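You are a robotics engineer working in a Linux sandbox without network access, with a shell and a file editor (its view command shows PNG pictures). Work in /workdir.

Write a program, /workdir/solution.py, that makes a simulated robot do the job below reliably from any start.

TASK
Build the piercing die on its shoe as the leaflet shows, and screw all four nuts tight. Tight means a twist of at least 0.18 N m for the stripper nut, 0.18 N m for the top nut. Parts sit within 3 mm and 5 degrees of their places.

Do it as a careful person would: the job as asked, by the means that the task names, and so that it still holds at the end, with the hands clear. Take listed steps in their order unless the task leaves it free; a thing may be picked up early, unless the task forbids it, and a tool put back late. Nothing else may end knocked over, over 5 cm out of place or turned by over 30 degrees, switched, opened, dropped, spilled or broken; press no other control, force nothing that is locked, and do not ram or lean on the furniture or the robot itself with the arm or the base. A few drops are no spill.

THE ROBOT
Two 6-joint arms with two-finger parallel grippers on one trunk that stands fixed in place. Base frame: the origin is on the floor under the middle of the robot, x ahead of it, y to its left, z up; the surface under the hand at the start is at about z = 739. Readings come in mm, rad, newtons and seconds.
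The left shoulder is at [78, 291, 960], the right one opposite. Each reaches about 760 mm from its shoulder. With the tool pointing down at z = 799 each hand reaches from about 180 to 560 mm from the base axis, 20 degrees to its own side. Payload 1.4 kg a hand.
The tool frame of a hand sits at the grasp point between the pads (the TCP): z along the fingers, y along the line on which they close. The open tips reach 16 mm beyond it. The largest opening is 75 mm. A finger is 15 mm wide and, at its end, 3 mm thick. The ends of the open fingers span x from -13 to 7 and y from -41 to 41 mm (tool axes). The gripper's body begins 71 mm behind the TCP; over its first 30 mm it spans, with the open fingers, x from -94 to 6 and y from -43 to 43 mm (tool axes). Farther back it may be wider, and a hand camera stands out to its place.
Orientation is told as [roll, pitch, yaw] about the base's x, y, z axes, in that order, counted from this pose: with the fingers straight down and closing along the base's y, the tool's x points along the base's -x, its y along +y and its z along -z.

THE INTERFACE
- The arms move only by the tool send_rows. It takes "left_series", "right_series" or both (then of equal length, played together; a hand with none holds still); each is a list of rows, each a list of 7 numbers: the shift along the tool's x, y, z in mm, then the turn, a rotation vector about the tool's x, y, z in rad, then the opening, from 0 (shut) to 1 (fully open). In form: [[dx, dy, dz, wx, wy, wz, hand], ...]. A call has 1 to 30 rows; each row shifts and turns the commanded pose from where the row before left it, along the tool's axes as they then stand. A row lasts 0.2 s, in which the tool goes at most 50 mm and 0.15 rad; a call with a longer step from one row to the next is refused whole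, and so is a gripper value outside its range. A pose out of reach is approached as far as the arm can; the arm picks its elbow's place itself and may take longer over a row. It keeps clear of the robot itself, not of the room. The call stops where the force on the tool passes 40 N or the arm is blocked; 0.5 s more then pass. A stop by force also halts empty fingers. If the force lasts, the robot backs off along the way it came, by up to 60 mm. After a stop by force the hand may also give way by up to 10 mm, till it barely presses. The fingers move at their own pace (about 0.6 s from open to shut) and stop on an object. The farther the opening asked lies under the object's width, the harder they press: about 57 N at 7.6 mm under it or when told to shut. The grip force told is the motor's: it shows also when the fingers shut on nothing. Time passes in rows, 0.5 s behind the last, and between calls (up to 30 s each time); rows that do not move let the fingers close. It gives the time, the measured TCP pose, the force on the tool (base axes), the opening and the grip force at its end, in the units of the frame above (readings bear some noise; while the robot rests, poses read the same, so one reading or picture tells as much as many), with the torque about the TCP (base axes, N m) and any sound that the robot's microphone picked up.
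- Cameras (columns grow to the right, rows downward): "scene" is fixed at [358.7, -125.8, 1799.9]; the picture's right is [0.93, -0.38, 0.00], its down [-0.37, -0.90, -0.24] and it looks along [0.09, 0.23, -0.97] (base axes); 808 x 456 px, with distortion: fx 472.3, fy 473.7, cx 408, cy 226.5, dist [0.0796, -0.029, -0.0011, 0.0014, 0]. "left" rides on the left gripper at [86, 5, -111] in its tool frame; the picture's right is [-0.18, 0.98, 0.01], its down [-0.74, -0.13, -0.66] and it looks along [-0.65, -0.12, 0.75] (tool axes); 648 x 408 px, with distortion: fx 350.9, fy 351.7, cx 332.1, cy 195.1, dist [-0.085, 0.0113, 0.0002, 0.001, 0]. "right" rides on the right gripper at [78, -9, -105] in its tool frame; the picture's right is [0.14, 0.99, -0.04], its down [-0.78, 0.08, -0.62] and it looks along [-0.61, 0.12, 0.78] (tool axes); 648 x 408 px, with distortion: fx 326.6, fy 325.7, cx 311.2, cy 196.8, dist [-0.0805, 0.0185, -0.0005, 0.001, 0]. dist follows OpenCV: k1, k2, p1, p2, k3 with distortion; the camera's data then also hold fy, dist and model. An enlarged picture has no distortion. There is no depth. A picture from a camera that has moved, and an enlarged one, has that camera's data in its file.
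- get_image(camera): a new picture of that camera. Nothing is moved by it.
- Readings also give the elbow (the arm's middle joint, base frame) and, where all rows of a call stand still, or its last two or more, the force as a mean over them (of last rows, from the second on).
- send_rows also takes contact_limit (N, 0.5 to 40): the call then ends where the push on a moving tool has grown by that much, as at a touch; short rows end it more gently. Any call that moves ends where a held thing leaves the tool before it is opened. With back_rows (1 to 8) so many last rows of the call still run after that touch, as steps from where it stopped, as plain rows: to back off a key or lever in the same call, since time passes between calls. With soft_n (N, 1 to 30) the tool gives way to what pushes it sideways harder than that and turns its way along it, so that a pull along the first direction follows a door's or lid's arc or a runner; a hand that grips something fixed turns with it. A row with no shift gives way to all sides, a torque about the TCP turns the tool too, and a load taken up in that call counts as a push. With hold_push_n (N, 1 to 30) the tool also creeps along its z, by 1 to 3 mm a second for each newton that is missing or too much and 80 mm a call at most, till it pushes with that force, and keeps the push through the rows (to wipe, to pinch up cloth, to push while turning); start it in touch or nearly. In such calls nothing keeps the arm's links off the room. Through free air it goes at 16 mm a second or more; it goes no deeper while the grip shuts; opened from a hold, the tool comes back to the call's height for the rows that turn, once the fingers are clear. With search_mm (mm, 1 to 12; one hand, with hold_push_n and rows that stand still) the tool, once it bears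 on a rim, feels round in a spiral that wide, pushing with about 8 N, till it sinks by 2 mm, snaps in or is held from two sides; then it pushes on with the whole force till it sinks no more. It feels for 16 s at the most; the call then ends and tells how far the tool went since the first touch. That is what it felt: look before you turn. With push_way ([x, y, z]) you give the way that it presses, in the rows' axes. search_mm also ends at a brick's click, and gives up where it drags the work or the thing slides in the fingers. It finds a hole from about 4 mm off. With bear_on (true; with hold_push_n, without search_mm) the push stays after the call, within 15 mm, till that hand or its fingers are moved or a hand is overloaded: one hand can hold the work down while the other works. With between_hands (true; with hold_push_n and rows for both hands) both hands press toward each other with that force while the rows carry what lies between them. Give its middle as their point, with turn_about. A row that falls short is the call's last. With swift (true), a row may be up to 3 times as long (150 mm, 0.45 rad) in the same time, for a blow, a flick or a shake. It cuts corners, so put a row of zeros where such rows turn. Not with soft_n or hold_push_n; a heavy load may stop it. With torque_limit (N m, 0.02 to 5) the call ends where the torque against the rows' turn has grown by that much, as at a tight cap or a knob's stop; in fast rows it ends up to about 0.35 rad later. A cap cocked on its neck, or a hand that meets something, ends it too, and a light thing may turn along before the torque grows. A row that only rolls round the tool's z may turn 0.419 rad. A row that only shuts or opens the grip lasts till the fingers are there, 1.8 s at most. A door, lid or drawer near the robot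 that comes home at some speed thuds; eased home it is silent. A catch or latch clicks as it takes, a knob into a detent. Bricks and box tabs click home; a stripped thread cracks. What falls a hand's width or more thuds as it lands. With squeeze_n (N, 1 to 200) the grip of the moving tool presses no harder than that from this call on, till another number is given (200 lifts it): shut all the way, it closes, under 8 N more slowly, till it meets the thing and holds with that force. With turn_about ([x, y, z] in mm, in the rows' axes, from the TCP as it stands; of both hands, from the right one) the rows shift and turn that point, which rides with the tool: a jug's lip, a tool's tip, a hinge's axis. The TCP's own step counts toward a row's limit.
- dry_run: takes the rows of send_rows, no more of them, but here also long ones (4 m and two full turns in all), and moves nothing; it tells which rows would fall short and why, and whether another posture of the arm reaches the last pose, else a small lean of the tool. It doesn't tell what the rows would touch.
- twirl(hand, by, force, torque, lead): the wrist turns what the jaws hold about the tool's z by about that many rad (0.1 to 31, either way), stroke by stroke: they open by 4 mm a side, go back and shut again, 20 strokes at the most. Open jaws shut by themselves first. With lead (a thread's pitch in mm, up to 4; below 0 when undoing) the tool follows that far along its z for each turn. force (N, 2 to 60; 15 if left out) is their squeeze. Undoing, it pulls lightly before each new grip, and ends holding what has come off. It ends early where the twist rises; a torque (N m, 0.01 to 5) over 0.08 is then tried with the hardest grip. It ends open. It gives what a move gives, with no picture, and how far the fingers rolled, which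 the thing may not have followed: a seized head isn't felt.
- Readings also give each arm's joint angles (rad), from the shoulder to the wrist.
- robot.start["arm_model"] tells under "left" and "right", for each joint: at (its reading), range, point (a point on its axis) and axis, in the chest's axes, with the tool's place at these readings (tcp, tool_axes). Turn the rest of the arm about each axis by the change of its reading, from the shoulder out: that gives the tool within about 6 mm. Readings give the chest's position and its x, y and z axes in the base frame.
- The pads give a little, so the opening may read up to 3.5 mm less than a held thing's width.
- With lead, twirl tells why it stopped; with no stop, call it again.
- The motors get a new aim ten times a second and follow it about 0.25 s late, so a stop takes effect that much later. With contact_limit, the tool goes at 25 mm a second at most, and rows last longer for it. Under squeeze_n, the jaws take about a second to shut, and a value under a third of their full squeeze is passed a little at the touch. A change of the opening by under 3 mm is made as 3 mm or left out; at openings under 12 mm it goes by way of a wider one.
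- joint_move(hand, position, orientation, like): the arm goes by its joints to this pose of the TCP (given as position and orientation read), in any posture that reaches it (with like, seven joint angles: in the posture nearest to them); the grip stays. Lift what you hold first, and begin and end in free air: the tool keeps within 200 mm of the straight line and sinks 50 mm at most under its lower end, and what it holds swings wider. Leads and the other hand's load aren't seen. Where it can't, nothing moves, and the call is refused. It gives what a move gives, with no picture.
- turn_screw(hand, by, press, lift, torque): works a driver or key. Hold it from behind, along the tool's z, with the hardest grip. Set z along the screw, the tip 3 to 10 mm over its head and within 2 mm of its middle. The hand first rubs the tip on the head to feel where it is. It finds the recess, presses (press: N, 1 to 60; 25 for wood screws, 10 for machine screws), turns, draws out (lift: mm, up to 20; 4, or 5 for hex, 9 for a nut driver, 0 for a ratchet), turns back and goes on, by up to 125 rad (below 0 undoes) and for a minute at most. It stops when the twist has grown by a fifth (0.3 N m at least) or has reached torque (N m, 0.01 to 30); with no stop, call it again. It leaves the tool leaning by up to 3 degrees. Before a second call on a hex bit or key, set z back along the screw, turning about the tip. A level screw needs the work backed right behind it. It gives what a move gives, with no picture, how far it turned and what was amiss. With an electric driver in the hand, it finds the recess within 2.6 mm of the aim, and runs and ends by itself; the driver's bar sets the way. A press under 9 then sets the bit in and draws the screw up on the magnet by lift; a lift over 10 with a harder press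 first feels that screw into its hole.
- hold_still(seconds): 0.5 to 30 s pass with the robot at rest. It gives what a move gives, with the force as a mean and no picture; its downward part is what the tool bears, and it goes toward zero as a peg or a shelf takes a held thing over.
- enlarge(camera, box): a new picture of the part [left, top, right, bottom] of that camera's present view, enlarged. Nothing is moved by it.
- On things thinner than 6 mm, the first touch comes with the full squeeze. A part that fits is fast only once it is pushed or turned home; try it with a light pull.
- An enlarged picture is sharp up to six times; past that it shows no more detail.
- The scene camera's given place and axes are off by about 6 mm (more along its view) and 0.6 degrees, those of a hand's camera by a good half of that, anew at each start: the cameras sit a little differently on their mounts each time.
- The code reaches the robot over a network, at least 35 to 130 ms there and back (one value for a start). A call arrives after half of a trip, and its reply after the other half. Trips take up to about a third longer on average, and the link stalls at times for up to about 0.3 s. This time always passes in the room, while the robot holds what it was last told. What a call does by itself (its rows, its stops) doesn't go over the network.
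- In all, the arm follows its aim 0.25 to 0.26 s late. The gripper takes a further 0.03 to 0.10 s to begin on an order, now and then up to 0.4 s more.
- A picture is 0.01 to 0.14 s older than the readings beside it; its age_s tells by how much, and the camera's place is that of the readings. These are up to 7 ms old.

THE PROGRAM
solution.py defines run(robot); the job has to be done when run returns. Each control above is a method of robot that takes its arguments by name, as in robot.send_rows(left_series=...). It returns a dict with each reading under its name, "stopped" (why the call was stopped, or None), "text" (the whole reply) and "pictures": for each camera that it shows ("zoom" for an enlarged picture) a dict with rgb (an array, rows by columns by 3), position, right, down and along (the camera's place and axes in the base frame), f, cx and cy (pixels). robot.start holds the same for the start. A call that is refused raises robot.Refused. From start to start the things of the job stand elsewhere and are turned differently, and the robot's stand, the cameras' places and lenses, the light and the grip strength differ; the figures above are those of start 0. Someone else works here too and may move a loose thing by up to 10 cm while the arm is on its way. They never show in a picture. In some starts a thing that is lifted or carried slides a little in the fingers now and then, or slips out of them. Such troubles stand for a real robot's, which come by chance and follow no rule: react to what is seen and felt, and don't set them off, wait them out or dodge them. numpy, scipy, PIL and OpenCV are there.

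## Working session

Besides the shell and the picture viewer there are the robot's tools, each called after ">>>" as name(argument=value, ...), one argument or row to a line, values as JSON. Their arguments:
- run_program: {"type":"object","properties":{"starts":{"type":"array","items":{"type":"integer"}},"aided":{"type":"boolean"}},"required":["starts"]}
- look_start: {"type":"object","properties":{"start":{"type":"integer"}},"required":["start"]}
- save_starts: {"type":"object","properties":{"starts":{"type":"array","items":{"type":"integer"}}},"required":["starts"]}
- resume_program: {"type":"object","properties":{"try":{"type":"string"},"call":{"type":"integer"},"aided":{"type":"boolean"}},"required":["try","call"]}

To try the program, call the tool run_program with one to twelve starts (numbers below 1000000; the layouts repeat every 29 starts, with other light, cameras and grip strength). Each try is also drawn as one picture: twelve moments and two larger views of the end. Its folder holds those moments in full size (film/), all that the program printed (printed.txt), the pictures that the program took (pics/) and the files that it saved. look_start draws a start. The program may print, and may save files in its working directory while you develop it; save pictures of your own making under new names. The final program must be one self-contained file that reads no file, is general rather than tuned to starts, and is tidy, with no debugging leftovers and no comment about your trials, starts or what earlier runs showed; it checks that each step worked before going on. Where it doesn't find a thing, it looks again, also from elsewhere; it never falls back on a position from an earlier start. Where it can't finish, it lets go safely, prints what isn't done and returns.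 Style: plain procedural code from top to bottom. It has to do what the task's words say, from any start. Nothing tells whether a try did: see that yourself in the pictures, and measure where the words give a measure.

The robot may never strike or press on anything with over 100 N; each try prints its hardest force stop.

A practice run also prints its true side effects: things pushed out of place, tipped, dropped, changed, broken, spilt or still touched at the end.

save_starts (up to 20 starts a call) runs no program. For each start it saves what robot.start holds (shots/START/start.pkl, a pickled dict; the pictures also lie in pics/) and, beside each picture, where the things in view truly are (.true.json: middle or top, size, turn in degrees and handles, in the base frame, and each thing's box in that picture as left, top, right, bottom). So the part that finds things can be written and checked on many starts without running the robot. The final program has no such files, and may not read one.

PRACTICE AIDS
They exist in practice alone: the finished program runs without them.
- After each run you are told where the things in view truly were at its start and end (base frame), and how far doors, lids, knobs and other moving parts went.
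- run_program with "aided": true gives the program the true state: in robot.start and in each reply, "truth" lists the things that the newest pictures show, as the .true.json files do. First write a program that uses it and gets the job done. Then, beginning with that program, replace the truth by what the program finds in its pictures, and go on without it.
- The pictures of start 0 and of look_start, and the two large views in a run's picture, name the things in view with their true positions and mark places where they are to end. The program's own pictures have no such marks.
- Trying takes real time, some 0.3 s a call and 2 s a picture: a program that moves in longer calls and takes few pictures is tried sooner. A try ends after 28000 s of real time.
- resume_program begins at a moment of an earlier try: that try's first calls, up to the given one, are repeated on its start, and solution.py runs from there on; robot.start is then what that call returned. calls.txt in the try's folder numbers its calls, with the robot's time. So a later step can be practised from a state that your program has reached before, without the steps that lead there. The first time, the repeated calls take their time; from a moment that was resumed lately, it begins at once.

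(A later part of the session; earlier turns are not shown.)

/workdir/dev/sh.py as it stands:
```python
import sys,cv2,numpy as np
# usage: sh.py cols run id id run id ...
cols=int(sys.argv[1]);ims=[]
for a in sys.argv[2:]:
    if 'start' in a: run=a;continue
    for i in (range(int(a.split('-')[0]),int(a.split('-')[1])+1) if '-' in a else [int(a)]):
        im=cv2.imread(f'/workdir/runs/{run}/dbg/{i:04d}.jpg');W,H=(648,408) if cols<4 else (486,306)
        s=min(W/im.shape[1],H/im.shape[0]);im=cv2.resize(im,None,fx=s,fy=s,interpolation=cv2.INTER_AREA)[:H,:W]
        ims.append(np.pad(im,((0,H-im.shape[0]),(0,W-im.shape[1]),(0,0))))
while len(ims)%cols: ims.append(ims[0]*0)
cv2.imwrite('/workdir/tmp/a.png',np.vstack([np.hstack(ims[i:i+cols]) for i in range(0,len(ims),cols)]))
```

```bash
cd /workdir && awk -F'[][ ]' '$2>=168 && $2<=262' runs/032_start12/log.txt | cut -c1-170 | head -120
```

```text
[168 239]    height -0.03 50
[168 239] DONE die button 12 wall 299
[168 239] CHECKPOINT 2 call 168
[168 239] FIT die button -12
[168 239] GRIP die button(469,222,-0.1 y-0 l0) left cost 2.26 take (469,223,764 y-80 t10) give (401,-52,781 y-103 t10)
[169 242]    travel left (469,223,800 y-80 t10) miss [ 0.6 -1.  -0.2  0.   0.1  0.5]
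[170 242]    fit [51] die button share 0.66 102 d [ 1.55 -0.84 -1.11  0.    0.    0.  ]
[171 244]    steer 1 [-0.   0.5  0.9 -0.1 -0.3 -0.5]
[172 244]    fit [52] die button share 0.68 102 d [-0.33  0.76 -1.12  0.    0.    0.  ]
[173 245]    steer 1 [-1.4  0.   0.2  0.1  0.3 -0.1]
[174 245]    fit [53] die button share 0.7 102 d [-0.28  0.05  0.21  0.    0.    0.  ]
[174 245]    steer 0 [-1.1 -0.  -0.   0.1  0.3 -0.1]
[175 247]   gripped 20.1 of 21.28 die button(470,222,-2.1 y-0 l0)
[177 248]    fit [54] die button share 0.75 70 d [ 0.25 -0.41  1.17 -0.64  0.18  0.  ]
[178 254]    travel left (401,-51,807 y-103 t9) miss [-0.3  0.8  1.5  0.1 -0.  -0.5]
[179 254]    fit [55] shoe share 0.67 293 d [-0.09  0.48 -2.16 -0.19  0.17  0.11]
[180 254]    fit [56] die button share 0.69 69 d [ 0.1  -0.05  0.14  0.8  -0.06  0.  ]
[182 256]    fit [57] shoe share 0.65 259 d [-1.72 -1.19 -0.08 -0.17 -0.03 -0.21]
[183 256]    fit [58] die button share 0.79 69 d [-0.23  0.34 -0.11 -0.13 -0.07  0.  ]
[183 256]   miss [ -2.1  -0.  -15.4   0.3   0.   -0.4] axis [ -2.    0.5 -14.7] push 0.0
[185 258]    fit [59] shoe share 0.67 247 d [-0.09  0.45 -1.04 -0.04  0.16 -0.08]
[186 258]    fit [60] die button share 0.79 49 d [-0.12  0.04 -0.06 -0.23 -0.05  0.  ]
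[186 258]   miss [ 0.2 -1.5 -8.3 -0.  -0.  -0.8] axis [ 0.6 -0.2 -6.7] push 10.42
[188 260]    fit [61] shoe share 0.66 245 d [ 0.03 -0.01  0.36 -0.03  0.17 -0.03]
[189 260]    fit [62] die button share 0.74 50 d [-0.07 -0.03  0.01 -0.21 -0.    0.  ]
[189 260]   miss [ 0.  -1.  -7.9 -0.3  0.1 -0.7] axis [ 0.3 -0.1 -6.8] push 11.2
[191 263]    fit [63] shoe share 0.65 257 d [ 0.22 -0.22  0.05 -0.03  0.2   0.01]
[192 263]    fit [64] die button share 0.78 50 d [ 0.05 -0.   -0.04 -0.15 -0.01  0.  ]
[192 263]   miss [ 0.2  0.7 -6.5  0.2  0.2 -0.7] axis [-0.   0.  -7.4] push 4.39
[194 265]    fit [65] shoe share 0.65 244 d [-0.16 -0.13 -0.   -0.09  0.15 -0.01]
[195 265]    fit [66] die button share 0.82 49 d [-0.15 -0.01 -0.21  0.29 -0.11 -0.  ]
[195 265]   miss [-0.4 -0.1 -6.7 -0.1 -0.1 -0.7] axis [-0.4  0.1 -6.5] push 6.61
[197 268]    fit [67] shoe share 0.67 258 d [ 0.57  1.37 -1.26  0.01  0.15  0.12]
[198 268]    fit [68] die button share 0.8 64 d [-0.37 -0.53 -1.28 -0.49 -0.07  0.  ]
[198 268]   miss [-0.3  1.2 -9.9  0.5  0.1 -0.6] axis [ -0.6   0.2 -11.2] push 12.86
[200 271]    fit [69] shoe share 0.66 247 d [ 0.32 -0.15  0.48 -0.03  0.15  0.06]
[201 271]    fit [70] die button share 0.83 51 d [ 0.11 -0.23  0.13  0.22 -0.19  0.  ]
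[201 271]   miss [ 1.8 -0.6 -9.   0.3 -0.  -0.6] axis [ 1.8 -0.5 -8.9] push 10.46
[203 273]    fit [71] shoe share 0.68 249 d [ 0.56  0.81 -0.08 -0.04  0.15  0.07]
[204 273]    fit [72] die button share 0.81 50 d [ 0.07 -0.18  0.18 -0.24 -0.04  0.  ]
[204 273]   miss [ 0.9  0.4 -8.4  0.3 -0.  -0.6] axis [ 0.7 -0.2 -9.2] push 13.19
[206 276]    fit [73] shoe share 0.66 249 d [-0.08 -0.23  0.25 -0.05  0.15 -0.01]
[207 276]    fit [74] die button share 0.77 49 d [-0.07 -0.22  0.21 -0.41  0.    0.  ]
[207 276]   miss [ 0.7  0.5 -8.3  0.3  0.  -0.6] axis [ 0.6 -0.1 -9.2] push 10.3
[209 278]    fit [75] shoe share 0.66 243 d [-0.22 -0.25 -0.13 -0.05  0.23 -0.02]
[210 278]    fit [76] die button share 0.71 50 d [ 0.04 -0.21  0.2  -0.48 -0.02  0.  ]
[210 278]   miss [ 0.9 -0.2 -8.2  0.1 -0.  -0.6] axis [ 0.9 -0.2 -8.3] push 10.03
[212 281]    fit [77] shoe share 0.68 248 d [ 0.08 -0.17  0.73 -0.06  0.16 -0.02]
[213 281]    fit [78] die button share 0.78 50 d [-0.25 -0.1   0.16 -0.4   0.14  0.  ]
[213 281]   miss [-0.5  0.2 -6.5  0.1  0.  -0.7] axis [-0.5  0.1 -6.6] push 5.31
[215 283]    fit [79] shoe share 0.66 244 d [-0.51 -0.37  0.3  -0.04  0.16 -0.07]
[216 283]    fit [80] die button share 0.66 50 d [-0.08 -0.4   0.28 -0.22 -0.12  0.  ]
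[216 283]   miss [-0.3 -0.3 -5.3  0.5  0.3 -0.6] axis [-0.2  0.1 -4.8] push 8.66
[217 283]    fit [81] shoe share 0.64 244 d [ 0.03 -0.02  0.12 -0.09  0.19  0.05]
[218 283]    fit [82] die button share 0.69 50 d [-0.   -0.08 -0.02 -0.16 -0.06  0.  ]
[218 283]   miss [-0.3 -0.3 -5.2  0.4  0.3 -0.6] axis [-0.2  0.  -4.7] push 8.66
[221 287]    fit [83] shoe share 0.64 245 d [-0.79  0.15 -2.07 -0.02  0.29 -0.05]
[222 287]    fit [84] die button share 0.74 49 d [-0.13  0.04 -0.15 -0.    0.08 -0.  ]
[222 287]   miss [-0.6 -0.4 -2.6  0.4  0.4 -0.6] axis [-0.5  0.1 -2. ] push 17.89
[226 292]    fit [85] shoe share 0.65 242 d [ 0.1  -0.27  0.49  0.06  0.27 -0.04]
[227 292]    fit [86] die button share 0.74 48 d [ 0.19 -0.01 -0.24 -0.05  0.03 -0.  ]
[227 292]   miss [-0.3 -0.4 -2.7  0.3  0.3 -0.7] axis [-0.2  0.  -2. ] push 11.96
[236 304]    fit [87] shoe share 0.65 236 d [0.2  0.15 0.32 0.   0.27 0.08]
[237 304]    fit [88] die button share 0.74 48 d [-0.08 -0.08 -0.12 -0.03 -0.02 -0.  ]
[237 304]   miss [-0.6 -0.3 -2.5  0.4  0.7 -0.7] axis [-0.5  0.1 -1.9] push 11.1
[239 306]    fit [89] shoe share 0.64 239 d [ 0.84  0.69  0.2  -0.07  0.22  0.09]
[240 306]    fit [90] die button share 0.79 50 d [-0.12 -0.11  0.03 -0.2   0.08  0.  ]
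[240 306]   miss [-0.5 -0.3 -2.2 -0.5 -0.9 -0.9] axis [-0.4  0.1 -1.7] push 10.64
[242 309]    fit [91] shoe share 0.64 245 d [-0.89 -0.95  0.28 -0.01  0.29 -0.16]
[243 309]    fit [92] die button share 0.71 48 d [ 0.02 -0.05 -0.22 -0.2  -0.02 -0.  ]
[243 309]   miss [-0.4  0.1 -2.2  0.5  0.4 -0.8] axis [-0.4  0.1 -2.1] push 12.1
[245 311]    fit [93] shoe share 0.65 243 d [-0.3  -0.42 -0.02 -0.09  0.12 -0.07]
[246 311]    fit [94] die button share 0.76 48 d [ 0.21  0.01 -0.18 -0.26  0.05 -0.  ]
[246 311]   miss [-0.1 -0.1 -2.3 -0.4  0.3 -0.7] axis [-0.1  0.  -2.2] push 9.26
[248 313]    fit [95] shoe share 0.65 242 d [ 1.41  1.3  -0.14 -0.05  0.26  0.18]
[249 313]    fit [96] die button share 0.72 48 d [ 0.28 -0.15 -0.11 -0.19 -0.05  0.  ]
[249 313]   miss [ 0.1  0.1 -1.9  0.6 -0.3 -0.9] axis [ 0.1 -0.  -2. ] push 12.12
[251 316]    fit [97] shoe share 0.64 248 d [-1.64 -1.41  0.26 -0.04  0.18 -0.19]
[252 316]    fit [98] die button share 0.74 49 d [-0.15  0.02 -0.11 -0.33  0.14 -0.  ]
[252 316]   miss [-0.5  0.2 -2.   0.3  0.2 -0.7] axis [-0.5  0.1 -2.1] push 7.91
[254 318]    fit [99] shoe share 0.64 239 d [ 0.49  0.8  -0.05 -0.03  0.15  0.13]
[255 318]    fit [100] die button share 0.74 49 d [-0.4  -0.2   0.17 -0.32  0.14  0.  ]
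[255 318]   miss [-0.3  0.  -2.   0.2 -0.3 -0.7] axis [-0.3  0.1 -1.9] push 11.95
[257 320]    fit [101] shoe share 0.66 246 d [ 1.09  0.77  0.01 -0.09  0.28  0.08]
[258 320]    fit [102] die button share 0.7 48 d [ 0.29  0.15 -0.43 -0.05  0.01 -0.  ]
[258 320]   miss [-0.3  0.3 -2.2  1.9  0.4 -0.8] axis [-0.4  0.1 -2.4] push 9.53
[260 323]    fit [103] shoe share 0.67 243 d [-0.97 -1.33  0.1  -0.04  0.19 -0.18]
[261 323]    fit [104] die button share 0.77 48 d [ 0.3  -0.32  0.    0.04  0.   -0.  ]
[261 323]   miss [-0.  -0.3 -2.2  0.5  0.  -0.7] axis [ 0.1 -0.  -1.8] push 7.49
```

```bash
cd /workdir && awk -F'[][ ]' '$2>=262 && $2<=293' runs/032_start19/log.txt | cut -c1-190 | head -60; sed -n 270,282p runs/032_start19/calls.txt | cut -c1-200
```

```text
[262 339]    fit [96] shoe share 0.63 240 d [-1.07 -0.67 -1.01  0.06  0.05 -0.05]
[263 339]    fit [97] strip guide share 0.7 112 d [ 0.36  0.1  -0.86  0.16  0.13 -0.04]
[263 339]   miss [ -0.5  -1.2 -23.9  -0.2   0.1   0. ] axis [ -0.5  -1.2 -24. ] push 1.42
[265 342]    fit [98] shoe share 0.63 224 d [ 0.06 -0.55 -0.04  0.08  0.07 -0.09]
[266 342]    fit [99] strip guide share 0.64 110 d [ 0.16 -0.29 -0.85 -0.17 -0.1   0.11]
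[266 342]   miss [ -0.7  -0.7 -21.2  -0.    0.1   0.2] axis [ -0.3  -0.8 -21.9] push 0.55
[272 350]    fit [100] shoe share 0.64 187 d [-1.21 -0.57 -1.76 -0.04  0.03 -0.08]
[273 350]    fit [101] strip guide share 0.61 66 d [ 0.08 -0.06 -0.43  0.3   0.52 -0.02]
[273 350]   miss [-0.4 -0.2  0.1 -0.1 -0.6  0. ] axis [-0.1 -0.3 -0.4] push 11.38
[273 350]   inserted
[279 360] RAISE travel Unfinished the right arm is held up on its way at travel 161
[279 360] FIT strip guide -36
[279 360] GRIP strip guide(257,185,19.2 y150 l1) left cost 4.11 take (258,184,778 y-30 t1) give (257,184,778 y-30 t0)
[280 365]    travel right (270,-430,970 y-29 t9) miss [-0.  -0.7  1.1 -0.1  0.1  0.2]
[281 368]    travel left (258,184,816 y-30 t1) miss [ 0.1 -1.   0.6 -0.2  0.1  0.1]
[282 368]    fit [102] strip guide share 0.65 114 d [ 0.39 -9.85  0.33  0.    0.    4.23]
[283 369]    steer 1 [-1.4  0.9 -0.4  0.2  0.  -0.1]
[284 369]    fit [103] strip guide share 0.66 109 d [-0.15 -0.46 -0.32  0.   -0.   -0.36]
[285 371]    steer 1 [ 0.5  0.4 -1.   0.   0.2 -0.1]
[286 371]    fit [104] strip guide share 0.7 106 d [ 0.36 -0.13 -0.27 -0.   -0.    0.18]
[286 371]    steer 0 [ 0.2  0.5 -0.8  0.   0.2 -0.3]
[287 372]   gripped 40.7 of 41.54 strip guide(257,174,18.9 y154 l1)
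[289 374]    fit [105] strip guide share 0.76 107 d [ 0.75 -0.43 -0.57 -0.5  -0.97  0.11]
[290 375]    travel left (257,184,821 y-30 t0) miss [ 0.6  0.3 -0.4 -0.2 -0.3 -0.2]
[291 375]    fit [106] shoe share 0.23 287 d [ 0.94 -8.84  2.23 -0.89 -1.03  1.4 ]
[291 375] FIND_DIE shoe
[292 378]    travel left (257,187,940 y-30 t0) miss [-0.8 -0.4 -0.6 -0.   0.2 -0.1]
[293 378] match_die True shoe(286,162,-1.4 y-26 l0) 107 cpu 0.41
270 348.6 s send_rows
271 349.9 s send_rows
272 350.0 s enlarge
273 350.1 s enlarge
274 351.6 s send_rows
275 353.2 s send_rows
276 355.0 s send_rows
277 357.7 s send_rows
278 358.9 s send_rows
279 360.0 s send_rows
280 365.1 s send_rows
281 367.8 s send_rows
282 367.9 s enlarge
```

```bash
cd /workdir && python3 dev/sh.py 3 032_start12 50 53 54 87 88 104
```

```text
(no output)
```

View /workdir/tmp/a.png

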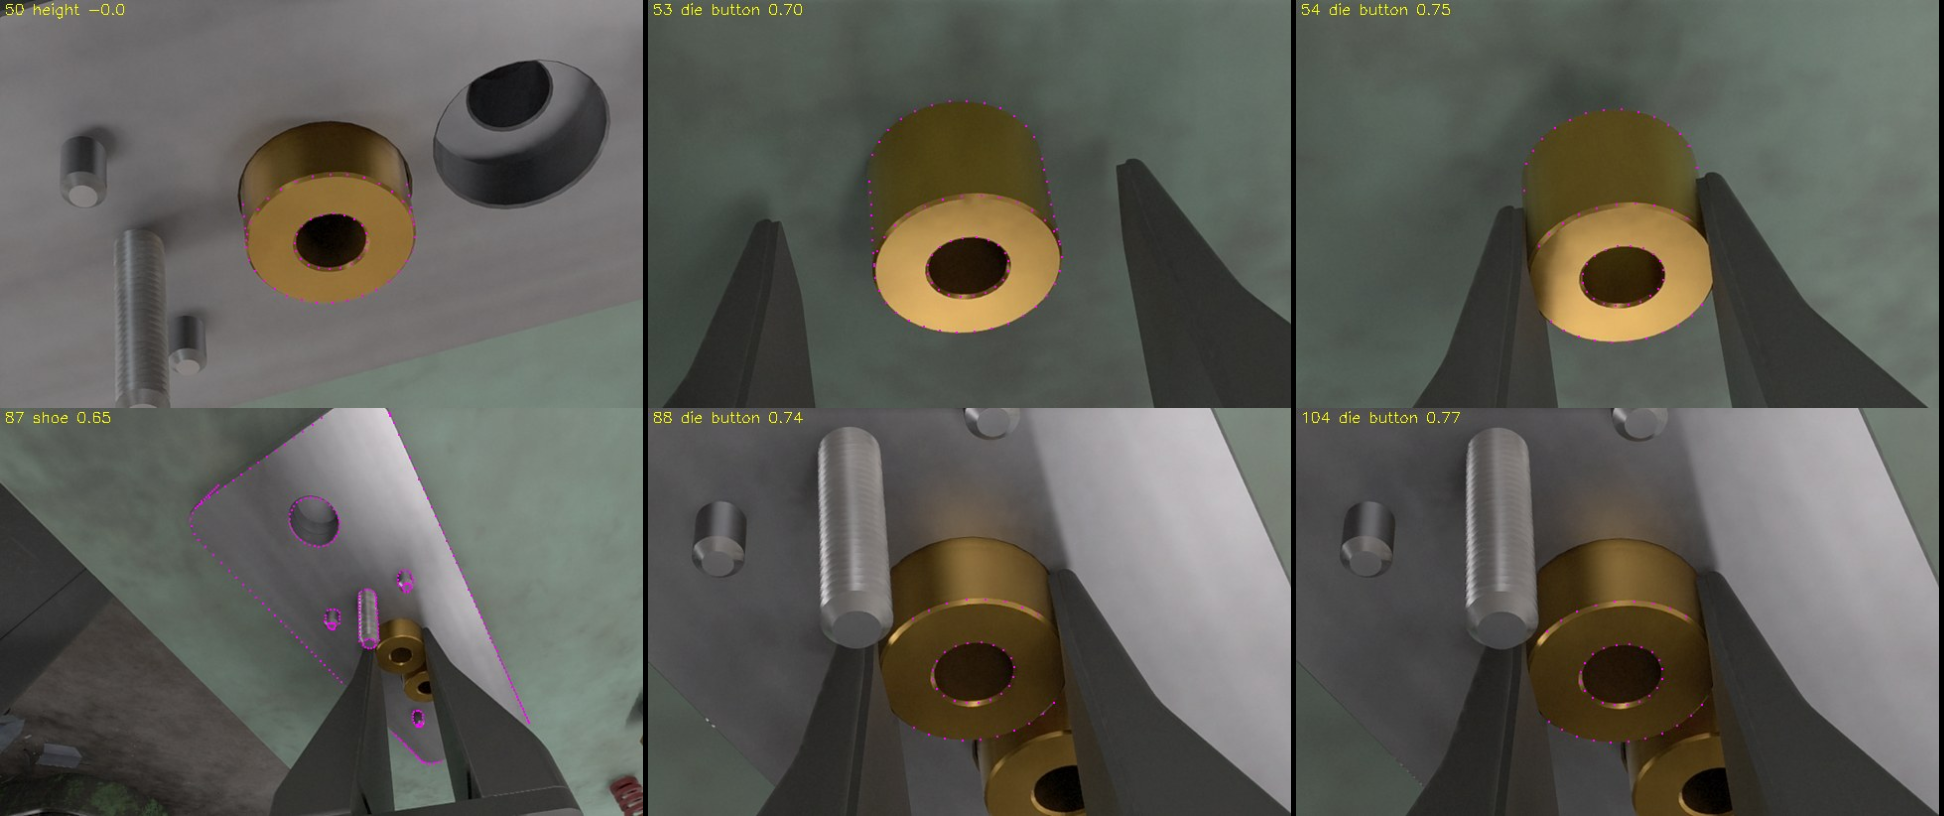

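```bash
cd /workdir && for r in "12 350 420" "12 586 650" "12 766 812" "1 172 260" "1 428 500" "1 867 899"; do set -- $r; echo == $r; awk -F'[][ ]' -v a=$2 -v b=$3 '$2>=a && $2<=b' runs/032_start$1/log.txt | grep -E "  miss|gripped|height" | cut -c1-120 | head -16; done
```

```text
== 12 350 420
[359 410]   gripped 20.1 of 21.28 die button(460,59,-1.8 y-0 l0)
[367 417]   miss [  3.2  -1.  -15.   -0.3  -0.3  -0.7] axis [  2.2   1.  -12.8] push 0.0
[370 420]   miss [-0.4 -0.8 -8.2 -0.2 -0.3 -0.9] axis [-0.6 -0.3 -7.7] push 10.66
[373 422]   miss [-1.  -0.1 -8.1 -0.2 -0.4 -0.9] axis [-0.9 -0.4 -8.4] push 7.94
[376 425]   miss [-1.   0.  -8.4 -0.1 -0.2 -0.9] axis [-0.9 -0.4 -8.8] push 9.13
[379 427]   miss [-0.1 -0.7 -8.3 -0.1 -0.1 -0.9] axis [-0.4 -0.2 -7.7] push 5.69
[382 430]   miss [-0.3  0.9 -5.7  0.1  0.  -0.9] axis [ 0.1  0.1 -6.7] push 6.13
[385 432]   miss [ 0.3 -0.3 -6.4 -0.4 -0.5 -0.9] axis [ 0.1  0.  -5.9] push 7.08
[388 434]   miss [ 0.2 -0.3 -3.5 -0.4 -0.4 -0.9] axis [ 0.   0.  -3.1] push 15.17
[391 436]   miss [ 0.5 -0.4 -3.6 -0.6 -0.5 -0.9] axis [ 0.2  0.1 -3. ] push 23.17
[395 440]   miss [ 0.2 -0.2 -3.4 -0.5 -0.6 -1. ] axis [ 0.1  0.  -3.1] push 10.71
[404 450]   miss [ 0.3 -0.4 -3.6 -0.4 -0.8 -1. ] axis [ 0.1  0.  -3. ] push 13.54
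[407 454]   miss [ 1.5 -2.8 -8.6 -0.9 -0.7 -1. ] axis [ 0.3 -0.2 -5.7] push 8.06
[410 456]   miss [ 1.4 -2.4 -7.4 -1.4 -1.1 -1. ] axis [ 0.3  0.1 -4.6] push 7.36
[413 459]   miss [ 1.5 -3.  -8.  -1.6 -1.1 -1. ] axis [ 0.3 -0.4 -5.1] push 9.61
[416 462]   miss [  0.6  -1.5 -11.4  -0.7  -0.6  -0.7] axis [-0.1 -0.1 -9.8] push 14.95
== 12 586 650
[596 640]   gripped 20.1 of 21.28 die button(467,60,0.9 y120 l0)
[604 647]   miss [ -2.7   1.  -15.5  -0.2  -0.    0.2] axis [ -2.7   0.6 -15.2] push 0.0
[607 649]   miss [ 0.4  2.3 -8.9 -0.2 -0.1  0.2] axis [-0.1  0.1 -7.1] push 10.04
[610 652]   miss [-0.3  0.4 -8.1 -0.1 -0.3  0.2] axis [-0.3  0.1 -7.8] push 6.27
[613 654]   miss [ 2.4  0.2 -8.3  0.2 -0.5  0.1] axis [ 2.3 -0.4 -7.8] push 10.9
[616 657]   miss [ 0.6 -1.5 -8.6 -0.1 -0.2  0.1] axis [ 0.9 -0.2 -9.6] push 9.75
[619 660]   miss [-0.4 -1.1 -3.5 -0.6  0.1  0.1] axis [-0.2  0.  -4.4] push -0.04
[622 661]   miss [-0.3 -0.8 -1.1 -0.5 -0.1  0.1] axis [-0.1  0.  -1.8] push 10.01
[625 663]   miss [-0.2 -0.9 -1.2 -0.5 -0.1  0.1] axis [ 0. -0. -2.] push 18.13
[629 666]   miss [-0.1 -1.2 -1.1 -0.6 -0.3  0.1] axis [ 0.2 -0.  -2. ] push 5.63
[636 674]   miss [-0.2 -1.5 -0.9 -0.8 -0.1  0.4] axis [ 0.1 -0.  -2. ] push 14.63
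[639 677]   miss [ 0.3 -0.4 -1.4 -1.5  0.4  0.1] axis [ 0.3 -0.1 -1.6] push 11.9
[642 679]   miss [ 0.2 -0.2 -2.1 -0.4 -0.5  0.4] axis [ 0.2 -0.  -2.2] push 7.07
[645 682]   miss [ 0.4  0.2 -1.8  0.   0.1  0.1] axis [ 0.3 -0.1 -1.6] push 7.6
[648 684]   miss [-0.   0.  -2.  -1.3 -0.6  0.3] axis [-0.   0.  -1.9] push 12.49
== 12 766 812
[776 798]   gripped 20.1 of 21.28 die button(463,40,-1.2 y60 l0)
[784 806]   miss [ -1.6   0.3 -17.    0.1  -0.    0.3] axis [ -1.4  -0.3 -17.8] push 0.0
[787 808]   miss [-0.4 -1.4 -8.6 -0.  -0.   0.5] axis [-0.7 -0.2 -7.1] push 11.08
[790 810]   miss [-0.2 -0.2 -6.6 -0.  -0.1  0.5] axis [-0.3 -0.1 -6.4] push 4.23
[793 813]   miss [-1.2 -0.2 -9.4 -0.2 -0.   0.5] axis [-1.2 -0.3 -9.5] push 10.15
[796 815]   miss [-0.2 -0.4 -6.9 -0.2 -0.1  0.5] axis [-0.3 -0.1 -6.6] push 4.98
[799 818]   miss [-0.  -0.5 -5.6 -0.  -0.   0.5] axis [-0.1 -0.  -5.1] push 7.95
[802 820]   miss [-0.2 -0.9 -4.1 -0.1  0.   0.6] axis [-0.4 -0.1 -3.1] push 12.53
[805 822]   miss [-0.  -0.4 -1.   0.4  0.4  0.5] axis [-0.1 -0.  -0.6] push 19.32
[811 830]    height 0.49 424
== 1 172 260
[172 263]    height -0.09 52
[180 276]   gripped 18.9 of 20.32 die button(521,-280,-3.8 y-0 l0)
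[188 287]   miss [  2.8   0.9 -10.8  -0.3  -0.2  -0.2] axis [ 1.5 -1.  -9.1] push 0.0
[191 289]   miss [ 0.5 -1.2 -7.7 -0.4 -0.1 -0.2] axis [ 0.9 -0.6 -8.3] push 7.64
[194 292]   miss [-0.9 -1.9 -7.6 -0.6  0.2 -0.3] axis [ 0.2 -0.2 -9.2] push 9.4
[197 295]   miss [ 2.1  0.3 -7.9 -0.  -0.5 -0.3] axis [ 1.3 -0.8 -6.8] push 5.55
[200 298]   miss [ 1.9  1.3 -7.7  0.1 -0.3 -0.4] axis [ 0.7 -0.4 -6.1] push 7.45
[203 301]   miss [ 1.1  0.4 -7.8 -0.2 -0.1 -0.1] axis [ 0.6 -0.4 -7.1] push 10.04
[206 304]   miss [-0.1 -0.3 -6.1  0.  -0.3 -0.2] axis [ 0.1 -0.1 -6.3] push 5.6
[209 307]   miss [ 0.4  0.7 -6.8  0.  -0.3 -0.3] axis [-0.   0.  -6.2] push 6.79
[212 310]   miss [ 0.7  1.  -5.5 -0.1  0.1 -0.3] axis [ 0.1 -0.  -4.6] push 11.3
[214 310]   miss [ 0.8  1.  -5.5 -0.1  0.1 -0.2] axis [ 0.1 -0.  -4.5] push 11.3
[217 313]   miss [ 0.9  0.9 -4.9 -0.1  0.1 -0.3] axis [ 0.2 -0.1 -3.9] push 16.05
[221 317]   miss [ 0.4  1.3 -4.9  0.1 -0.  -0.3] axis [-0.3  0.2 -3.9] push 14.19
[229 327]   miss [ 1.   1.1 -4.9  0.2 -0.3 -0.3] axis [ 0.2 -0.1 -3.7] push 13.11
[232 331]   miss [ -0.2   1.2 -10.5  -0.3   0.6  -0.4] axis [-0.7  0.5 -9.8] push 13.99
== 1 428 500
[436 566]   gripped 19.2 of 20.32 die button(290,47,-0.2 y0 l0)
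[444 574]   miss [ -1.7  -0.2 -14.1  -1.6   0.    0. ] axis [ -1.7   0.1 -14.3] push 0.0
[447 577]   miss [ 0.5  0.9 -7.8 -0.9 -0.1  0.5] axis [ 0.4 -0.  -7.1] push 9.14
[450 579]   miss [ 0.3  0.8 -7.7 -0.5 -0.2  0.5] axis [ 0.2 -0.  -7.1] push 5.44
[453 582]   miss [-0.2 -0.6 -5.7 -0.5 -0.1  0.4] axis [-0.1 -0.  -6.2] push 5.77
[456 585]   miss [-0.2  0.5 -6.7 -0.5  0.   0.3] axis [-0.3  0.  -6.4] push 6.74
[459 588]   miss [ 1.1 -0.6 -9.5 -0.6  0.1  0.2] axis [ 1.2 -0.1 -9.8] push 13.49
[462 592]   miss [ 0.8 -1.8 -8.8 -0.3 -0.3  0.3] axis [  1.   -0.1 -10.2] push 11.42
[465 594]   miss [ 3.6  0.8 -8.2 -0.2 -0.5  0.2] axis [ 3.5 -0.3 -7.3] push 12.55
[468 597]   miss [-0.2 -0.6 -5.9 -0.2 -0.1  0.3] axis [-0.1  0.  -6.4] push 5.15
[471 600]   miss [-1.6 -0.2 -9.  -0.2  0.1  0.2] axis [-1.6  0.1 -9.3] push 12.34
[474 603]   miss [ 0.   0.2 -5.1 -0.2 -0.1  0.1] axis [ 0.  0. -5.] push 8.77
[476 603]   miss [ 0.1  1.3 -5.3  3.2 -0.9 -0.4] axis [-0.   0.  -4.3] push 8.77
[480 608]   miss [ 0.   0.8 -3.2  2.  -0.6 -0.2] axis [-0.1  0.  -2.5] push 17.59
[485 613]   miss [-0.2  0.7 -3.4  1.9 -0.9  0.1] axis [-0.3  0.  -2.8] push 14.22
[495 627]   miss [-0.3  0.7 -3.2  1.7 -0.9  0.1] axis [-0.3  0.  -2.7] push 14.62
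== 1 867 899
[878 1038]   gripped 19.2 of 20.32 die button(386,36,0.6 y-60 l0)
[886 1048]   miss [  0.2  -1.  -15.    0.4  -0.4   1. ] axis [  0.6  -0.4 -14.3] push 0.0
[889 1051]   miss [-0.2 -0.  -2.6  0.5 -0.4  0.8] axis [-0.1  0.1 -2.5] push 0.43
[892 1053]   miss [-0.4  0.1 -1.   0.5 -0.3  0.6] axis [-0.3  0.2 -1. ] push 10.72
[898 1061]    height 0.04 624
```

```bash
cd /workdir && awk -F'[][ ]' '$2>=879 && $2<=892' runs/032_start12/log.txt | cut -c1-200; awk -F'[][ ]' '$2>=411 && $2<=428' runs/032_start1/log.txt | cut -c1-200; grep -h gripped runs/032_*/log.txt | cut -c1-100 | sort -k7,8 | awk '{printf "%s; ", $7" "$8}'; ls runs/032_start12/pics | head -5; cat runs/032_start12/pics/$(ls runs/032_start12/pics | grep json | sed -n 40p)
```

```text
[879 904]    height -0.04 456
[879 904] DONE strip guide -36 wall 1596
[879 904] CHECKPOINT 5 call 879
[879 904] FIT stripper plate 0
[879 904] GRIP stripper plate(572,-207,16.6 y169 l0) right cost 1.43 take (569,-207,768 y-11 t20) give (400,-66,788 y96 t20)
[880 906]    travel right (569,-207,808 y-11 t20) miss [ 0.2 -0.2  1.4  0.1 -0.1  0.1]
[881 906]    fit [457] stripper plate share 0.3 152 d [-0.01 -0.4   3.07 -0.    0.    0.9 ]
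[881 906] RAISE grip_part Missing stripper plate at locate 61
[881 906] SEEK stripper plate stripper plate(572,-207,16.6 y169 l0)
[882 908]    travel right (503,-222,902 y10 t15) miss [ 1.8  1.5 -2.3 -0.1 -0.1 -0.2]
[883 908] cand stripper plate (577,-211,12.5 y170 l0) w26 s1.000 cpu 0.54
[883 908] lying ['stripper plate(577,-211,12.5 y170 l0)'] 458
[884 911]    travel right (578,-212,819 y50 t20) miss [-0.4  0.2 -2.4  0.2  0.  -0.1]
[885 911] cand stripper plate (586,-213,13.3 y169 l1) w14 s1.000 cpu 0.43
[885 911] lying ['stripper plate(586,-213,13.3 y169 l1)'] 459
[885 911] SEEK found stripper plate(586,-213,13.3 y169 l0)
[885 911] FIT stripper plate 0
[885 911] GRIP stripper plate(586,-213,13.3 y169 l0) right cost 2.67 take (583,-213,770 y-11 t20) give (400,-66,793 y96 t20)
[886 915]    travel right (583,-213,805 y-11 t20) miss [-0.6  0.4  1.5  0.2  0.1  0.1]
[887 915]    fit [460] stripper plate share 0.68 152 d [-1.52  2.    0.24 -0.   -0.    0.89]
[888 916]    steer 1 [ 0.1 -0.1 -0.  -0.   0.1 -0.2]
[889 916]    fit [461] stripper plate share 0.71 152 d [-1.58  0.9  -0.48 -0.   -0.    0.21]
[890 917]    steer 1 [ 1.1  0.5 -0.4  0.  -0.3  0.1]
[891 917]    fit [462] stripper plate share 0.7 152 d [-0.71  1.07 -0.33 -0.   -0.    0.07]
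[411 515]    fit [190] die button share 0.65 55 d [-0.19  0.19 -0.16 -0.55  0.4   0.01]
[411 515]   miss [  0.1   1.2 -10.2  -0.    0.   -0.3] axis [-0.5  0.3 -9.3] push 11.55
[411 515] RAISE insert Unfinished the die button does not go onto its place at insert 255
[411 515] SET_DOWN [380.    40.   745.47]
[412 519]    travel right (380,40,783 y30 t18) miss [-0.5  3.4 -0.7  0.1  0.2  0.6]
[418 527]    fit [191] die button share 0.69 71 d [ 0.32  0.9  -0.38  0.14  0.25 -0.  ]
[421 532]   set down
[421 532] FIT die button -12
[421 532] GRIP die button(379,40,-1.3 y60 l0) left cost 3.51 take (379,40,771 y-110 t5) give (467,15,783 y61 t5)
[422 537]    travel right (270,-430,975 y-29 t9) miss [-2.6  0.3 -0.3 -0.2  0.1  0.1]
[423 542]    travel left (379,40,807 y-110 t5) miss [-2.   1.4  3.2  0.1  0.2  0.2]
[424 542]    fit [192] die button share 0.03 63 d [  6.37 -32.34  -0.12   0.     0.     0.  ]
[424 542] RAISE grip_part Missing die button at locate 61
[424 542] SEEK die button die button(379,40,-1.3 y60 l0)
[425 546]    travel left (341,56,910 y-10 t10) miss [ 0.3 -0.5 -2.2 -0.1  0.2 -0.3]
[426 546] cand die button (300,42,-0.0 y0 l0) w17 s0.978 (298,44,10.2 y-0 l0) w17 s0.937 (304,-48,23.9 y-0 l1) w1 s1.007 cpu 2.9
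[426 546] lying ['die button(300,42,-0.0 y0 l0)'] 193
[427 551]    travel left (311,49,822 y20 t10) miss [-0.6 -0.3 -2.6  0.1  0.1 -0. ]
[428 551] cand die button (298,41,-0.1 y0 l1) w18 s0.991 cpu 0.33
[428 551] lying ['die button(298,41,-0.1 y0 l1)'] 194
[428 551] SEEK found die button(298,41,-0.1 y0 l0)
[428 551] FIT die button -12
[428 551] GRIP die button(298,41,-0.1 y0 l0) right cost 4.26 take (300,40,772 y140 t20) give (467,12,783 y81 t20)
die button(290,47,-0.2; die button(318,50,-0.7; die button(348,247,-0.4; die button(363,297,-2.2; die button(375,275,-0.9; die button(386,36,0.6; die button(394,233,-1.3; die button(460,59,-1.8; die button(463,40,-1.2; die button(467,60,0.9; die button(470,222,-2.1; die button(475,34,1.4; die button(493,53,18.8; die button(521,-280,-3.8; die button(640,-85,-0.8; strip guide(257,174,18.9; strip guide(314,253,1.2; strip guide(344,-14,1.2; strip guide(349,-175,-4.1; strip guide(361,19,0.6; strip guide(366,-10,1.0; strip guide(367,64,-0.6; strip guide(390,77,1.8; strip guide(421,-195,-2.3; strip guide(443,2,23.6; strip guide(454,13,20.9; strip guide(462,12,24.0; strip guide(482,80,23.8; strip guide(578,262,-0.1; strip guide(683,-309,-1.2; stripper plate(351,-209,17.2; stripper plate(358,145,15.1; stripper plate(424,289,13.0; stripper plate(582,-209,12.7; 000_left.json
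000_left.png
000_right.json
000_right.png
000_scene.json
{"position": [403.8, -355.8, 999.1], "right": [-0.0885, 0.9934, -0.0724], "down": [0.7013, 0.1138, 0.7038], "along": [0.7074, 0.0115, -0.7068], "f": 332.7, "cx": 314.7, "cy": 205.2, "fy": 332.5, "dist": [-0.1054, 0.0198, -0.0008, 0.0001, 0], "model": "radial", "age_s": 0.049}
```

```bash
cd /workdir && python3 dev/sh.py 3 032_start12 457 460 456 032_start3 153 155 157; awk -F'[][ ]' '$2>=215 && $2<=243' runs/032_start3/log.txt | cut -c1-220
```

```text
[215 278]    fit [137] shoe share 0.17 240 d [-4.27  0.57  0.42  0.91  0.4   1.9 ]
[216 278]    fit [138] die button share 0.5 54 d [-3.25 -0.1  -0.3   0.46  0.61 -0.03]
[216 278]    fit [139] die button share 0.53 55 d [-4.08 -3.16 -0.22  0.28  1.08 -0.04]
[216 278]    fit [140] die button share 0.0 0 d [0. 0. 0. 0. 0. 0.]
[216 278]    fit [141] die button share 0.58 44 d [ 6.26 -4.07 -7.9   5.72 -0.57 -0.18]
[216 278]    fit [142] die button share 0.47 8 d [-0.66  0.81 -6.1   4.2  -0.27 -0.1 ]
[216 278]    fit [143] die button share 0.47 22 d [-0.43  1.63 -7.41  4.72 -0.85 -0.03]
[216 278]   miss [ 0.2  3.3 -1.9  3.1 -1.4  0.3] axis [-0.   0.  -1.2] push 10.54
[217 278]    fit [144] shoe share 0.2 256 d [ 0.87  1.34  4.58  1.53  0.06 -1.07]
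[218 278]    fit [145] die button share 0.39 31 d [-2.56  0.14  2.71 -1.66  0.44  0.01]
[218 278]    fit [146] die button share 0.47 43 d [ 0.2  -1.73  3.    0.27  0.44 -0.03]
[218 278]    fit [147] die button share 0.0 0 d [0. 0. 0. 0. 0. 0.]
[218 278]    fit [148] die button share 0.49 33 d [-5.04 -4.94  2.62  0.23 -0.35  0.05]
[218 278]    fit [149] die button share 0.0 0 d [0. 0. 0. 0. 0. 0.]
[218 278]    fit [150] die button share 0.46 28 d [-6.77 -0.91 -2.94  6.82  0.1  -0.57]
[218 278]   miss [-0.   3.5 -4.8  2.9 -1.9  0.3] axis [-0.3  0.1 -4.2] push 10.54
[223 285]    fit [151] shoe share 0.3 228 d [ 2.79 -0.56 -1.5  -0.82 -0.08 -2.06]
[224 285]    fit [152] die button share 0.64 11 d [ 0.02  0.    0.2   0.04 -0.05 -0.  ]
[224 285]   miss [ -6.1 -11.1   0.2  -1.   -0.3  -1.3] axis [-5.9 -7.1 -0.2] push 17.4
[224 285]   inserted
[228 292]   ! send_rows stopped in row 7 (right hand): the held thing left the tool; the commanded pose is now the measured one {'stopped in row 7 (right hand)': 'the held thing left the tool; the commanded pose is now t
[229 294]    travel right (496,17,810 y30 t25) miss [-0.2  0.2 -0.7  0.1 -0.1 -0. ]
[230 294]    fit [153] shoe share 0.15 393 d [ 2.74 -9.88 -5.46 -1.09  0.16 -0.77]
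[230 294] FIND_DIE shoe
[231 296]    travel right (418,-11,926 y20 t15) miss [-0.2  0.4 -1.3 -0.1  0.   0.2]
[232 296] match_die False shoe(490,27,-2.0 y84 l0) 154 cpu 0.38
[233 298]    travel right (502,-30,926 y20 t25) miss [ 1.  -1.2  0.3 -0.2  0.2 -0.2]
[234 298] match_die True shoe(501,69,-2.0 y84 l0) 155 cpu 0.36
[235 298] RAISE height_on_axis Missing die button at height_on_axis 268
[236 298] RAISE height_on_axis Missing die button at height_on_axis 268
[236 298] SEEK die button die button(499,56,12.6 y64 l0)
[237 303]    travel right (270,-430,956 y-29 t9) miss [-1.4  1.2  0.4 -0.1 -0.1 -0.1]
[238 306]    travel left (463,74,891 y-20 t10) miss [-3.4 -2.3  3.1 -0.1  0.2 -0.6]
[239 306] cand die button (498,84,20.9 y-0 l1) w12 s0.992 (493,85,29.2 y-0 l0) w4 s0.985 (500,58,20.8 y-0 l1) w1 s1.000 cpu 2.06
[239 306] lying ['die button(493,85,29.2 y-0 l0)', 'die button(500,58,20.8 y-0 l1)'] 156
[240 311]    travel left (494,85,832 y-60 t20) miss [ 0.7 -1.5  1.2  0.1 -0.4 -0.5]
[241 311] cand die button (499,90,20.8 y0 l2) w9 s0.943 (498,63,20.7 y-0 l13) w8 s0.974 cpu 0.41
[241 311] lying ['die button(498,63,20.7 y-0 l13)'] 157
[242 314]    travel left (501,59,824 y-20 t20) miss [-0.5 -1.   0.6 -0.1 -0.1 -0.5]
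[243 314] cand die button (495,60,20.8 y-0 l12) w9 s0.964 (494,84,20.9 y0 l2) w9 s1.031 cpu 0.44
[243 314] lying ['die button(495,60,20.8 y-0 l12)'] 158
[243 314] SEEK found die button(495,60,20.8 y-0 l12)
[243 314] FIT die button -12
[243 314] GRIP die button(495,60,20.8 y-0 l12) right cost 5.53 take (498,51,771 y81 t45) give (499,50,764 y84 t40)
```

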